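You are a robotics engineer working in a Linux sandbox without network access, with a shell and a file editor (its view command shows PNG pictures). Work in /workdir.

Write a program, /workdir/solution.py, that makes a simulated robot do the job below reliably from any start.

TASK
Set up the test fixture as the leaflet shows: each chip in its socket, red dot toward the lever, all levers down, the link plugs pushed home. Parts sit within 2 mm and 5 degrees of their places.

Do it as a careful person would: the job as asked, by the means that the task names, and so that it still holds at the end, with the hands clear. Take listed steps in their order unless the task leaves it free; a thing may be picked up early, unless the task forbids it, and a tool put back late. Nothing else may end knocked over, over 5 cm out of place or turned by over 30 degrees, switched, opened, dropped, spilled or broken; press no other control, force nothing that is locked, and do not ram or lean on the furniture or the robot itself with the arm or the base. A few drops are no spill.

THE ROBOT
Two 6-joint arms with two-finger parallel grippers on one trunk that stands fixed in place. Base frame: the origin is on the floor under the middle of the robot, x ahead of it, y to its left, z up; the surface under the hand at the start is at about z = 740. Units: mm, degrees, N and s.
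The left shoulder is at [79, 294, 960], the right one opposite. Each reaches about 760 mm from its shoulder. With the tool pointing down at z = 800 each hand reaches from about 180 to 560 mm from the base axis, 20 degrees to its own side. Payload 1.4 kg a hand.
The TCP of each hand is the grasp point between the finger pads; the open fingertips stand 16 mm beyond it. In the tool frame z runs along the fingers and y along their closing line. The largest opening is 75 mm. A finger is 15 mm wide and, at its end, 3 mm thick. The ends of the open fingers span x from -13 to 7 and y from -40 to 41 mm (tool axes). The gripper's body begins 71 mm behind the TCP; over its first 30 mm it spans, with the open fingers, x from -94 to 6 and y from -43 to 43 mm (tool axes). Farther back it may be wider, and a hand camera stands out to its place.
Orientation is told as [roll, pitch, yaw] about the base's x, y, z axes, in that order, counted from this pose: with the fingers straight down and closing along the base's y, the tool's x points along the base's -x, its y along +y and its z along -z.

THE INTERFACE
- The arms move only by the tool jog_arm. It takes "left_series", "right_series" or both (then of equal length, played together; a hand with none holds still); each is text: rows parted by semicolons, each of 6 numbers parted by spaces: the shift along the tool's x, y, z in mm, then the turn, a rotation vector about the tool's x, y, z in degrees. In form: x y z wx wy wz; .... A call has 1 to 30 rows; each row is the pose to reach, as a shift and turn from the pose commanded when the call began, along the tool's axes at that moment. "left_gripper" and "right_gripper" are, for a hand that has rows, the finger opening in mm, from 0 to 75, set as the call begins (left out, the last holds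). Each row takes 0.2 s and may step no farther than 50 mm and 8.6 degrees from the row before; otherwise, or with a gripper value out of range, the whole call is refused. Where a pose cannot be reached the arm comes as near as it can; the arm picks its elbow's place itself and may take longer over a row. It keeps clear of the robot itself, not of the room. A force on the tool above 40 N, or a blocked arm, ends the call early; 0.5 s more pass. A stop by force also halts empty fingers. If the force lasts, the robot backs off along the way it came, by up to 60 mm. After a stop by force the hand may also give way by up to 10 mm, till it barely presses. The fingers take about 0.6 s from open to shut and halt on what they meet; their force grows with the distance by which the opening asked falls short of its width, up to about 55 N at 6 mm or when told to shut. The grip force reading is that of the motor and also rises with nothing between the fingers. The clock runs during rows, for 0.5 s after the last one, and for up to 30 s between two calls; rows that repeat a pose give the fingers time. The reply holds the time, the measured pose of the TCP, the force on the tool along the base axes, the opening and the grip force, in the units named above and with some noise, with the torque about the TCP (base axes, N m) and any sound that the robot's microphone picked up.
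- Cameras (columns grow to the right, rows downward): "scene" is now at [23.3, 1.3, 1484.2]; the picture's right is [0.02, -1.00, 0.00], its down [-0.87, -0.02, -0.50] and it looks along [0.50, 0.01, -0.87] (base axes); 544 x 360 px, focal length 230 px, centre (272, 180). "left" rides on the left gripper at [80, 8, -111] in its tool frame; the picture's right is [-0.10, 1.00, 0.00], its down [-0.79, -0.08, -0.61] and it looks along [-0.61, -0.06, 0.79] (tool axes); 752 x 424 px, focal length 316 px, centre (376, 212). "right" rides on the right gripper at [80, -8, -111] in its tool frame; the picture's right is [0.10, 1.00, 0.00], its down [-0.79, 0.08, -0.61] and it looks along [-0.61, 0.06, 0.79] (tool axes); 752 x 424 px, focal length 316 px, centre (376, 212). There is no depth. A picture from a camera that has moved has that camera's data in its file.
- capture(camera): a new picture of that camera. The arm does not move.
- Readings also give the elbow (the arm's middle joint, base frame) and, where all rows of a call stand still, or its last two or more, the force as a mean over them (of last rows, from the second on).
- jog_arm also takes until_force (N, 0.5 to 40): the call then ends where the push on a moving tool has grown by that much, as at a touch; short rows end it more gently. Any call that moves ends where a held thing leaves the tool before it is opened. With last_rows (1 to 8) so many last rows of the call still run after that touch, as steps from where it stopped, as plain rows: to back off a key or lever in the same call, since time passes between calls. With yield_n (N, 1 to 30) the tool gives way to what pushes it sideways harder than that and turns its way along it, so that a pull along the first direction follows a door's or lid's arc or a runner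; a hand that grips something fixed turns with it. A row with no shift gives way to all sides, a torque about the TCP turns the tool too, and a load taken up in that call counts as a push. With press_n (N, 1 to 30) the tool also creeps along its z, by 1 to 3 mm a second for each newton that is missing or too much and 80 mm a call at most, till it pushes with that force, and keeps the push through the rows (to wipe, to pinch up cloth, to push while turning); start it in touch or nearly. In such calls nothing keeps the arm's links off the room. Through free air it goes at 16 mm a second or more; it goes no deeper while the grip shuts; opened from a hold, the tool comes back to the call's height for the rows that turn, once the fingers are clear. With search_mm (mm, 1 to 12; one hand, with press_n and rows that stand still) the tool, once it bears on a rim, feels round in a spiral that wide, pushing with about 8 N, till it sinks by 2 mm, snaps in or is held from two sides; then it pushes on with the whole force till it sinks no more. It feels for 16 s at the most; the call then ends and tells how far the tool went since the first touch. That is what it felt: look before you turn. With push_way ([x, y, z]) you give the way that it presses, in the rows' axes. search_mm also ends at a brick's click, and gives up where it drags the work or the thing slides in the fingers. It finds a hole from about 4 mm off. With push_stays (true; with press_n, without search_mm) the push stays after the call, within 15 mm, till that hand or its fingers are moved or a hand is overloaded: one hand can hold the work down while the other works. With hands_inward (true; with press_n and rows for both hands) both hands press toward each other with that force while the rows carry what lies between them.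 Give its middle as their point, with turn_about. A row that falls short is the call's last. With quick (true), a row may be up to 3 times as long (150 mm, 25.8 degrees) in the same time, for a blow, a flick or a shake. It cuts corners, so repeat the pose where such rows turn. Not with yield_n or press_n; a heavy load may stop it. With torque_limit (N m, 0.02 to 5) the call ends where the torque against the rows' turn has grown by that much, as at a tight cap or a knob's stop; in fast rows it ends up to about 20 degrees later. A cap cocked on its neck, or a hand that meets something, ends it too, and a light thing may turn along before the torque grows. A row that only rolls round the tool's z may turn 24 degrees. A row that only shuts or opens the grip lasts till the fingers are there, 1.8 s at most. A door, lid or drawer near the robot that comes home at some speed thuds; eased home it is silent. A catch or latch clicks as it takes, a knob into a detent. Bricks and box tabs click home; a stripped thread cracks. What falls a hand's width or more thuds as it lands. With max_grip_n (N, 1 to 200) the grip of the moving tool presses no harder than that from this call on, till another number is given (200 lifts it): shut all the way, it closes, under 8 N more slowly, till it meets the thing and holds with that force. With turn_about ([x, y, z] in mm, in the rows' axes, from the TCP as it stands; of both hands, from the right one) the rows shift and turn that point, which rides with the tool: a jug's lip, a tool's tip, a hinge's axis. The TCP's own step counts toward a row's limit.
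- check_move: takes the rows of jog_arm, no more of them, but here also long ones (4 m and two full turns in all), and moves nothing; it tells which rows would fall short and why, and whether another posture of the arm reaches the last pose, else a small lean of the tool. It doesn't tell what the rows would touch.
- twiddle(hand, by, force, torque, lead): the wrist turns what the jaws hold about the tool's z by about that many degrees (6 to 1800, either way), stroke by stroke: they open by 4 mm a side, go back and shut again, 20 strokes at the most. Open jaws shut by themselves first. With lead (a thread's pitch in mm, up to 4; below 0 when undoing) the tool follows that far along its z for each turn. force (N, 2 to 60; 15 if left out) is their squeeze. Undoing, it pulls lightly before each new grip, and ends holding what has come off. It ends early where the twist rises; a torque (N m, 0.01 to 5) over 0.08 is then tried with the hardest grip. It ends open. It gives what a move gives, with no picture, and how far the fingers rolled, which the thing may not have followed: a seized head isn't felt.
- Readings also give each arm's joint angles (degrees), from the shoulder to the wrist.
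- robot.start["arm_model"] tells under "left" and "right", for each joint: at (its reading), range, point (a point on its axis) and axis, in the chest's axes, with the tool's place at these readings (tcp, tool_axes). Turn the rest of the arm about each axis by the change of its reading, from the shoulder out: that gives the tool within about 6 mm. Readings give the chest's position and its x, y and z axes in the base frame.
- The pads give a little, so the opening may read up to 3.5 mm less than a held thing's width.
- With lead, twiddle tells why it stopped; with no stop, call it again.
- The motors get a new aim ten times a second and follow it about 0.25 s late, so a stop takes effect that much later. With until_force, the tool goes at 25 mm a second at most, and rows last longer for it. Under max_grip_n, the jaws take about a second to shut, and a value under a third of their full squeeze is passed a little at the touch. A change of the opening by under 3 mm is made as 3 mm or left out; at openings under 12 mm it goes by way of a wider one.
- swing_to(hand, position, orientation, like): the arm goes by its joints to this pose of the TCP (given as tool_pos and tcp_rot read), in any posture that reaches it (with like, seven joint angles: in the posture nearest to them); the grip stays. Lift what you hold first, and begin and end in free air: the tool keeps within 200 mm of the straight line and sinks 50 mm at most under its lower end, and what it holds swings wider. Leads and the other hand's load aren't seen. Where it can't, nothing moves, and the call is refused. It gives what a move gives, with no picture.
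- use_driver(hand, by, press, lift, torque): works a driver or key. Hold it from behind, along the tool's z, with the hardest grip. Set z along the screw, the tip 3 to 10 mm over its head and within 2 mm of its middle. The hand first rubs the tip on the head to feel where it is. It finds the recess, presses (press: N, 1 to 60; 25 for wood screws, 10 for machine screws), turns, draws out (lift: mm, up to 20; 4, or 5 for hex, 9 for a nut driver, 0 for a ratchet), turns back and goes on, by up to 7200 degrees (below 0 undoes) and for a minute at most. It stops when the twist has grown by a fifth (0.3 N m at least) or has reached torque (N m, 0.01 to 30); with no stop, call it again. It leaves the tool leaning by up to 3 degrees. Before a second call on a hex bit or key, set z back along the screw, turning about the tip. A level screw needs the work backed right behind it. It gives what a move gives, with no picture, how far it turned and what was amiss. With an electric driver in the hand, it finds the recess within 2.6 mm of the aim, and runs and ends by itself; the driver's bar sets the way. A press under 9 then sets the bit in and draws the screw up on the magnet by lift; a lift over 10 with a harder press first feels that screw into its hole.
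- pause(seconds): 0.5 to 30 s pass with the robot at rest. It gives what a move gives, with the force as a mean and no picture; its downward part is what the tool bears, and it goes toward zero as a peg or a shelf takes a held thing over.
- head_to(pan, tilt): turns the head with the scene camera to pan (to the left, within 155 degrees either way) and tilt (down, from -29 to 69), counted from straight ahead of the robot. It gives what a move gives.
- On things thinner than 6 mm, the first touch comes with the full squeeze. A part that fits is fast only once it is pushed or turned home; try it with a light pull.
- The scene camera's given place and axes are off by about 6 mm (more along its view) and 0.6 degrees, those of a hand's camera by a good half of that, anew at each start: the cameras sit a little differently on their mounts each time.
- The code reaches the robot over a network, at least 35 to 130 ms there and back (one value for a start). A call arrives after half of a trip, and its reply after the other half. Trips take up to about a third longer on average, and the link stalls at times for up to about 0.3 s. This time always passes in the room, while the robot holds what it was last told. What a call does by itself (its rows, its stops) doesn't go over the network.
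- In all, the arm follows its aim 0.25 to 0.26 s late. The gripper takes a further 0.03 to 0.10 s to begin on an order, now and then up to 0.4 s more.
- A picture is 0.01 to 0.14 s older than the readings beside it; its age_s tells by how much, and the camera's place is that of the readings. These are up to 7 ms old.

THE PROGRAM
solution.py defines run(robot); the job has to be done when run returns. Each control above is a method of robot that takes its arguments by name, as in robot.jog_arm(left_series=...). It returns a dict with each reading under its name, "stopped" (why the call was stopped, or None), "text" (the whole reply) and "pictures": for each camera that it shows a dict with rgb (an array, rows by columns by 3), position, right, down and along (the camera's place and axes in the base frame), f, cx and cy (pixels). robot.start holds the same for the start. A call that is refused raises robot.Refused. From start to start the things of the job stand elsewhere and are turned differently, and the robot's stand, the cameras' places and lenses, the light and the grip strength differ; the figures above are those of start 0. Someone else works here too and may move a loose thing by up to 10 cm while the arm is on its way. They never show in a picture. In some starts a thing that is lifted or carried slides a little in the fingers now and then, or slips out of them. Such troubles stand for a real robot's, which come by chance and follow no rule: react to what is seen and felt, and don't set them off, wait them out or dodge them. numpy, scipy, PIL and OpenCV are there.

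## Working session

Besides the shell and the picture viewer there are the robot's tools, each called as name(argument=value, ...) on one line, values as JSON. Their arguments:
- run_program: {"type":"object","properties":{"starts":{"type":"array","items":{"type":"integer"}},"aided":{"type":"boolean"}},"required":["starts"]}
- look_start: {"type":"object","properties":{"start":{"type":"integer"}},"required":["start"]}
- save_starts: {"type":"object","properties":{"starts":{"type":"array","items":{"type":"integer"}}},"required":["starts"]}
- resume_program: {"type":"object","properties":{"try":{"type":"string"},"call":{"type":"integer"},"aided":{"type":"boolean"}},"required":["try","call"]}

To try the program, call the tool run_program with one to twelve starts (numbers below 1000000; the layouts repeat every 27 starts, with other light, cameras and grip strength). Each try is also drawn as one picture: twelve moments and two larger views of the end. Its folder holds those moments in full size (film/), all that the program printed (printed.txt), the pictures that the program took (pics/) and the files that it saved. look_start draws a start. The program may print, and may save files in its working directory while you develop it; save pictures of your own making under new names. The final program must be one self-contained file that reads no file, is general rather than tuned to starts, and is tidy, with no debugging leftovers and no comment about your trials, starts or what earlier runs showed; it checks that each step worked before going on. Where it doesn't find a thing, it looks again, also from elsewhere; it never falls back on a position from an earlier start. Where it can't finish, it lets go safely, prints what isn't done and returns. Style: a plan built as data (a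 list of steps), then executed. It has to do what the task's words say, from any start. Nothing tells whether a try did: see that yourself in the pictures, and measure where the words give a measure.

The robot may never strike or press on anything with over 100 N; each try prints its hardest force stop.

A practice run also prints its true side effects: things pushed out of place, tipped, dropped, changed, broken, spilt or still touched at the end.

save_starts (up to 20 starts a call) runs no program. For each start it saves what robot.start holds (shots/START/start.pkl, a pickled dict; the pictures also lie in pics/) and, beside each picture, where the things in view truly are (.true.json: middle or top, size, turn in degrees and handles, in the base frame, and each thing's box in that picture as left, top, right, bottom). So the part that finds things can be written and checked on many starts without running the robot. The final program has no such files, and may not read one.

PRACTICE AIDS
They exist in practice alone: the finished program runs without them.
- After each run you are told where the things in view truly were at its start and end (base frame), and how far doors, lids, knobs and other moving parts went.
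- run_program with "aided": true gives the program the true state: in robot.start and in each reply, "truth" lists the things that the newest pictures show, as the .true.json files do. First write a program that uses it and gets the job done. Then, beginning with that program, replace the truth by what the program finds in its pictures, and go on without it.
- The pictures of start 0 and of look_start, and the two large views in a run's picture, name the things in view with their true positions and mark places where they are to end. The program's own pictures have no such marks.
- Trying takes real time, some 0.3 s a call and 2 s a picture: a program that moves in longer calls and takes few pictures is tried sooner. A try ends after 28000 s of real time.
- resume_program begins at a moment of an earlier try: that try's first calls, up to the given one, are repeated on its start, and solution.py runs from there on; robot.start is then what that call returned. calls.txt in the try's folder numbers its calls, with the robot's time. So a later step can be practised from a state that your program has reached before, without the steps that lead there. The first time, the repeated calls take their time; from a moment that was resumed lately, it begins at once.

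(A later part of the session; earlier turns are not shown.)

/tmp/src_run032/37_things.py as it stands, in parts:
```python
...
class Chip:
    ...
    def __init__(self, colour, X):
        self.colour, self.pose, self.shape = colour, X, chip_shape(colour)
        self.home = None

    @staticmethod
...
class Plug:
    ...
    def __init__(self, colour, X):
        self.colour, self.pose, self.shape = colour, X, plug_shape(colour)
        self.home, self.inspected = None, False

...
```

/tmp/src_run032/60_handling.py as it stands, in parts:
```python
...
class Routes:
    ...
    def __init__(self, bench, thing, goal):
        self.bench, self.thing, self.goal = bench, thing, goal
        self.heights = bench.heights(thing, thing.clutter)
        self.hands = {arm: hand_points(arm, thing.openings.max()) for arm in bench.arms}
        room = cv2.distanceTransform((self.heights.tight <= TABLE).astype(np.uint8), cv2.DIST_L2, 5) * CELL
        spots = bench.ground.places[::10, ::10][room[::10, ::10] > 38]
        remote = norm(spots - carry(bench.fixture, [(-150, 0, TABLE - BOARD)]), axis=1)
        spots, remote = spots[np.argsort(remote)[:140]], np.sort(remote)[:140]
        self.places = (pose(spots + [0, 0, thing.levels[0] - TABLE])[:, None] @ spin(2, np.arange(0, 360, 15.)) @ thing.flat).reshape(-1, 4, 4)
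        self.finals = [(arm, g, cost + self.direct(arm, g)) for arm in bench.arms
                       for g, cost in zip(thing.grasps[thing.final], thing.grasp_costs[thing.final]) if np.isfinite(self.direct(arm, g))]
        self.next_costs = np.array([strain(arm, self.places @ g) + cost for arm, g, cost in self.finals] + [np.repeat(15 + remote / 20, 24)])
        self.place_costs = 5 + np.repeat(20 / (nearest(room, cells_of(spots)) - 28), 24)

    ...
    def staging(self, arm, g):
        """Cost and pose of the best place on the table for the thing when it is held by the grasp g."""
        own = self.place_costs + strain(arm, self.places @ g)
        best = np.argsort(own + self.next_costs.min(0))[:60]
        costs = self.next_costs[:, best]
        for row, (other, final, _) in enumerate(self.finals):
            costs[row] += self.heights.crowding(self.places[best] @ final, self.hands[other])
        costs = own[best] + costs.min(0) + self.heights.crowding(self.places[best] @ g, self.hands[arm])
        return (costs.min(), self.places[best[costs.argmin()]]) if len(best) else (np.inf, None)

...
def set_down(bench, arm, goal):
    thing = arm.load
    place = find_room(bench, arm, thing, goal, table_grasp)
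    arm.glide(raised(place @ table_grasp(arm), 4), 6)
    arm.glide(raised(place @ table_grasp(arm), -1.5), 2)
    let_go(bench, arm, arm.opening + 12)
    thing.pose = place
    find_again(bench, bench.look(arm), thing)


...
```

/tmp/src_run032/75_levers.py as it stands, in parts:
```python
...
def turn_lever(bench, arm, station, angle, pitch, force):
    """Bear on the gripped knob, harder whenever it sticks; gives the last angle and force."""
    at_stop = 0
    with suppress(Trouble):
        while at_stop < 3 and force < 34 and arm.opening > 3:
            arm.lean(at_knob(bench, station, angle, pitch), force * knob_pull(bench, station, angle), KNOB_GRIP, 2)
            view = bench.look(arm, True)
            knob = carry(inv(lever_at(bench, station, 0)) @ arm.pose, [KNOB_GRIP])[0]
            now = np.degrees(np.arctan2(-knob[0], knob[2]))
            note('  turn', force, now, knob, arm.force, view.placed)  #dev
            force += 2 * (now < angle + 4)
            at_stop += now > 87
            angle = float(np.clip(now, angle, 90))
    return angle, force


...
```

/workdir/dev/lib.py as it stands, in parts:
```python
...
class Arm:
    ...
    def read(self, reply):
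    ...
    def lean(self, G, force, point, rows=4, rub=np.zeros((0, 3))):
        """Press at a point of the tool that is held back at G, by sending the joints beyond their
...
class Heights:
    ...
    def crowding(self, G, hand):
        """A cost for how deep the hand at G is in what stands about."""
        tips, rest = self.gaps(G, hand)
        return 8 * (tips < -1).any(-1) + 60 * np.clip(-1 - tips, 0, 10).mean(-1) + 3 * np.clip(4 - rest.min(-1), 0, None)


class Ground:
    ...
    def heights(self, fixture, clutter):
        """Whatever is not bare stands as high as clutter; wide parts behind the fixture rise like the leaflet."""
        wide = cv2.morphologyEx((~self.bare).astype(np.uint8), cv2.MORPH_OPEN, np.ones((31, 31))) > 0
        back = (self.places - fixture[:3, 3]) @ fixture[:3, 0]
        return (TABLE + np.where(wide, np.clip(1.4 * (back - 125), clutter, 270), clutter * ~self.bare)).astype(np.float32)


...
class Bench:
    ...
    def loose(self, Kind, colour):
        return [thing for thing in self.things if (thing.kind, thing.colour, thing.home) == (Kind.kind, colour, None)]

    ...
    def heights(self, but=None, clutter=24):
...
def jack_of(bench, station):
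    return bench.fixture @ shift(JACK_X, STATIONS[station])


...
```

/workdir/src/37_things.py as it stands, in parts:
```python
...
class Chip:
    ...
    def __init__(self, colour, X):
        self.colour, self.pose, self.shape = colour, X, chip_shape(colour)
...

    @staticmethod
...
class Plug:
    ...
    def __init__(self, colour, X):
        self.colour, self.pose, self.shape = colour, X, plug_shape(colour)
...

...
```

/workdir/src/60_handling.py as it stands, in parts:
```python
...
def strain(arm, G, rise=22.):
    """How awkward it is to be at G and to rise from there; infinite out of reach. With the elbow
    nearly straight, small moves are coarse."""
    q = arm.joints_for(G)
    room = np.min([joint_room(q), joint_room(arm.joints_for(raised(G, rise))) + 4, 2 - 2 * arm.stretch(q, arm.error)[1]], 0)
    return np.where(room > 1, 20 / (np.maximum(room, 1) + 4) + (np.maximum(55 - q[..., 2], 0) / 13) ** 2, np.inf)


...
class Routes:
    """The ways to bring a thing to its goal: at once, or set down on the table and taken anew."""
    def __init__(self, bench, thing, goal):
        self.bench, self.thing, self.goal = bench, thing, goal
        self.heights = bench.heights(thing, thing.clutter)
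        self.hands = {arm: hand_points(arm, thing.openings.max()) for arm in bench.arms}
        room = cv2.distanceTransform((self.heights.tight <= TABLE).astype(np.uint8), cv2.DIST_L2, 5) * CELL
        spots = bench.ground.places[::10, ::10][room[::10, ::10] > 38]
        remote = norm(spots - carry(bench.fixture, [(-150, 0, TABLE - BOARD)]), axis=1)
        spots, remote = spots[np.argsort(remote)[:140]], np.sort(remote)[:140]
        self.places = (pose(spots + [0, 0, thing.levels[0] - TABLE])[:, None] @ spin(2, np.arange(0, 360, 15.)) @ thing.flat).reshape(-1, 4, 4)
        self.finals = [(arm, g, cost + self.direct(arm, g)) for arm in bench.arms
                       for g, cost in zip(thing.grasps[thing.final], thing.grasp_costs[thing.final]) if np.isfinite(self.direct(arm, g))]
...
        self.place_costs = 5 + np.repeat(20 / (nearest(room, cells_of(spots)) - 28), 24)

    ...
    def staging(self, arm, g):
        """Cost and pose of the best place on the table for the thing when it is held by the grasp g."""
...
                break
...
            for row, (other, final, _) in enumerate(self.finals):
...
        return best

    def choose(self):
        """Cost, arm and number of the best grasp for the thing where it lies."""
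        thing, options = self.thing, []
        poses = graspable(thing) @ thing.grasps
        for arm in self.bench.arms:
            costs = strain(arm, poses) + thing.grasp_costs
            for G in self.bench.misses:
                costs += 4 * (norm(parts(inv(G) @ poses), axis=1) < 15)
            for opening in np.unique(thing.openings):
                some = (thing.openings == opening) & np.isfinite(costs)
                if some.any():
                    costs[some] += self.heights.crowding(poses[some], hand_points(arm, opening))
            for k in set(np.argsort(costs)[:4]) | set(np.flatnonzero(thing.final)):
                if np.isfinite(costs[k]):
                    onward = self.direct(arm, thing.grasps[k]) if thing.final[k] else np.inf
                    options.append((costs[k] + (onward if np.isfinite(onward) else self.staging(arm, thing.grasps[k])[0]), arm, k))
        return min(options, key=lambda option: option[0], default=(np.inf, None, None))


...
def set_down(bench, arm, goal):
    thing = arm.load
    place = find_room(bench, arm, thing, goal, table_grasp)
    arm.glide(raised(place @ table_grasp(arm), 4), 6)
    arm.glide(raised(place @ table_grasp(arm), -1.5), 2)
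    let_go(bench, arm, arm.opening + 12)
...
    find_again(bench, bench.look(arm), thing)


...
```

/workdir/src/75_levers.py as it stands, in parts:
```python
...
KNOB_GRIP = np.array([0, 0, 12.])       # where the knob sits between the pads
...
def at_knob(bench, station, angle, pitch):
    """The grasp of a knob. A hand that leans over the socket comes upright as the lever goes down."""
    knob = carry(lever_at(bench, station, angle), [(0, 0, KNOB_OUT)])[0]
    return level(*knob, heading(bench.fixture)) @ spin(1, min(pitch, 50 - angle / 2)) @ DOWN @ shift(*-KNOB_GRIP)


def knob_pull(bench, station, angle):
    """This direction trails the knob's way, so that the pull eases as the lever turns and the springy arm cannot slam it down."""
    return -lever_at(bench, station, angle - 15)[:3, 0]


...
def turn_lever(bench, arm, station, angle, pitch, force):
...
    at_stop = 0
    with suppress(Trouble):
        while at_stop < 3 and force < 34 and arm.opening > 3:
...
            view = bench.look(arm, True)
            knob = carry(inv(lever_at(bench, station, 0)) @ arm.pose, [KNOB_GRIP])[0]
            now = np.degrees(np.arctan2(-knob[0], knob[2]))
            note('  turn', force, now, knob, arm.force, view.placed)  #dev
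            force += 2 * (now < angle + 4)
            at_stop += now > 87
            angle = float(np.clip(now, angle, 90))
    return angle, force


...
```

View /workdir/v/a.png

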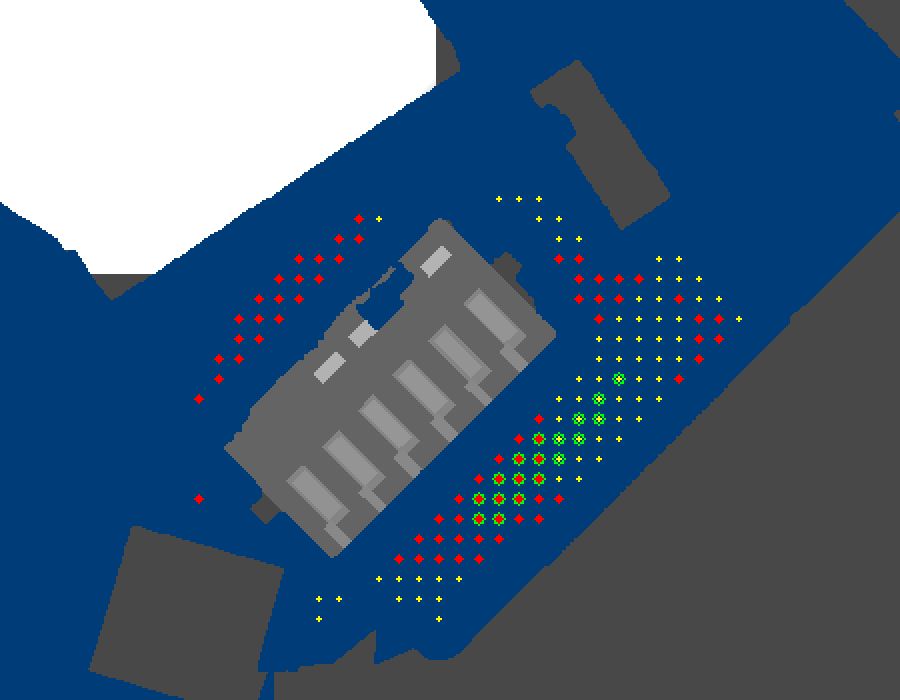

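```bash
cd /workdir && python3 - <<'E'
p='src/60_handling.py'; s=open(p).read()
old=s[s.index("        own = self.place_costs + strain(arm, self.places @ g)"):s.index("    def choose(self):")]
new='''        own, best = self.place_costs + strain(arm, self.places @ g), (np.inf, None)
        least = own + self.next_costs.min(0)
        for some in np.array_split(np.argsort(least), 56):
            if not (least[some] < best[0]).any():
                break
            costs = self.next_costs[:, some]
            for row, (other, final, _) in enumerate(self.finals):
                costs[row] += self.heights.crowding(self.places[some] @ final, self.hands[other])
            costs = own[some] + costs.min(0) + self.heights.crowding(self.places[some] @ g, self.hands[arm])
            best = min(best, (costs.min(), self.places[some[costs.argmin()]]), key=lambda option: option[0])
        return best

'''
s=s.replace(old,new)
s=s.replace("""        self.next_costs = np.array([strain(arm, self.places @ g) + cost for arm, g, cost in self.finals] + [np.repeat(15 + remote / 20, 24)])
""","""        detour = np.repeat(15 * (1 + thing.set_downs) + remote / 20, 24)      # where it has to be set down once more
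        self.next_costs = np.array([strain(arm, self.places @ g) + cost for arm, g, cost in self.finals] + [detour])
""")
s=s.replace("""    thing.pose = place
    find_again""","""    thing.pose, thing.set_downs = place, thing.set_downs + 1
    find_again""")
open(p,'w').write(s)
p='src/37_things.py'; s=open(p).read()
s=s.replace("        self.home = None\n","        self.home, self.set_downs = None, 0\n").replace("self.home, self.inspected = None, False","self.home, self.set_downs, self.inspected = None, 0, False")
open(p,'w').write(s)
p='src/75_levers.py'; s=open(p).read()
s=s.replace('''"""Bear on the gripped knob, harder whenever it sticks; gives the last angle and force."""''','''"""Bear on the gripped knob, harder whenever it sticks and firmly at its stop; gives the last angle and force."""''')
s=s.replace("""            arm.lean(at_knob(bench, station, angle, pitch), force * knob_pull(bench, station, angle), KNOB_GRIP, 2)
""","""            pull = min(force + 4 * at_stop, 34) * knob_pull(bench, station, angle)
            arm.lean(at_knob(bench, station, angle, pitch), pull, KNOB_GRIP, 2)
""")
open(p,'w').write(s)
E
python3 build.py; cat > /tmp/t.py <<'E'
import sys,time; sys.path.insert(0,'/workdir/dev')
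from viz import *
b=pickle.load(open('/tmp/bench.pkl','rb')); p=b.loose(Plug,'red')[0]; p.set_downs=0
t=time.time(); print(Routes(b,p,jack_of(b,0)).choose()[::2], time.time()-t)
E
python3 /tmp/t.py; timeout 500 python3 dev/feas.py 0 3 12 22 24 25; for s in 149 158 161; do grep -B7 "not where it was" runs/032_start$s/out.txt | grep -v "sight\|settled" | sed 's/  */ /g; s/\[ /[/g' | cut -c1-110; grep -A12 "not where it was" runs/032_start$s/out.txt | grep "route" | head -1; done
```

```text
built 2029 lines
(np.float64(11.29386620373349), np.int64(60)) 0.41970229148864746
 0 r   8.4 r 93 /  8.3 | y   8.1 r 63 /  8.1 | b  11.5 r237 / 11.3 | w   8.9 r150 /  8.8 | 
 3 r   9.3 r111 /  9.3 | y  11.8 r288 / 11.8 | b  11.2 r240 / 11.2 | w   9.7 r390 /  9.7 | 
12 r  12.5 r369 / 12.1 | y   8.3 r 90 /  8.1 | b   8.3 r 63 /  8.3 | w   9.5 r312 /  9.4 | 
22 r   8.9 r228 /  8.9 | y  11.6 r342 / 11.6 | b  30.1 l442 / 30.1 | w  13.5 r525 / 14.1 | 
24 r   8.7 r150 /  8.7 | y   8.5 l120 /  8.5 | b   9.1 r312 /  9.1 | w  16.4 l378 / 16.4 | 
25 r  13.2 l 90 / 13.3 | y  95.4 l350 / 95.4 | b   8.8 l120 /  9.0 | w   8.6 l123 /  8.7 | 
[612] Plug yellow 0.91 64 [391.39 -125.59 745.11] 30.14
[612] route yellow 8.47 right 120 [391.39 -125.59 745.11] 30.14
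[617] again 0.0 0 [0. -0. 0. 0. 0. 0.] [391.39 -125.59 746.5 ] True
[617] again 0.0 0 [0. -0. 0. 0. 0. 0.] [391.39 -125.59 746.5 ] True
[617] again 0.0 0 [0. -0. 0. 0. 0. 0.] [391.39 -125.59 746.5 ] True
[617] TROUBLE the yellow plug is not where it was
[625] route yellow 8.47 right 120 [389.05 -47.43 745.07] 31.03
[637] Plug white 0.32 22 [441.36 -249.81 747.04] 28.18
[637] route white 10.08 right 360 [617.53 -197.19 744.13] -89.03
[640] again 0.0 0 [0. -0. 0. 0. -0. 0.] [617.53 -197.19 746.5 ] True
[640] again 0.0 0 [0. -0. -0. -0. -0. 0.] [617.53 -197.19 746.5 ] True
[640] again 0.0 0 [0. -0. -0. 0. -0. 0.] [617.53 -197.19 746.5 ] True
[640] TROUBLE the white plug is not where it was
[650] route white 12.12 right 372 [ 625.86 -110.04  744.83] -89.26
[557] again 0.71 37 [-2.92 -1.62 -0.2 -0. -0.05 2.55] [359.19 203.24 746.3 ] False
[557] again 0.75 39 [-2.74 -1.62 -0.22 -0. -0.04 2.56] [359.15 203.07 746.28] False
[557] route yellow 1.71 left 0 [359.15 203.07 746.28] -102.44
[563] again 0.0 0 [-0. -0. 0. 0. 0. 0.] [359.15 203.07 746.5 ] False
[563] again 0.0 0 [-0. 0. -0. 0. -0. 0.] [359.15 203.07 746.5 ] False
[563] again 0.0 0 [-0. -0. 0. 0. 0. 0.] [359.15 203.07 746.5 ] False
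[563] TROUBLE the yellow plug is not where it was
[572] route yellow 1.67 left 0 [354.24 262.38 744.8 ] -99.24
```

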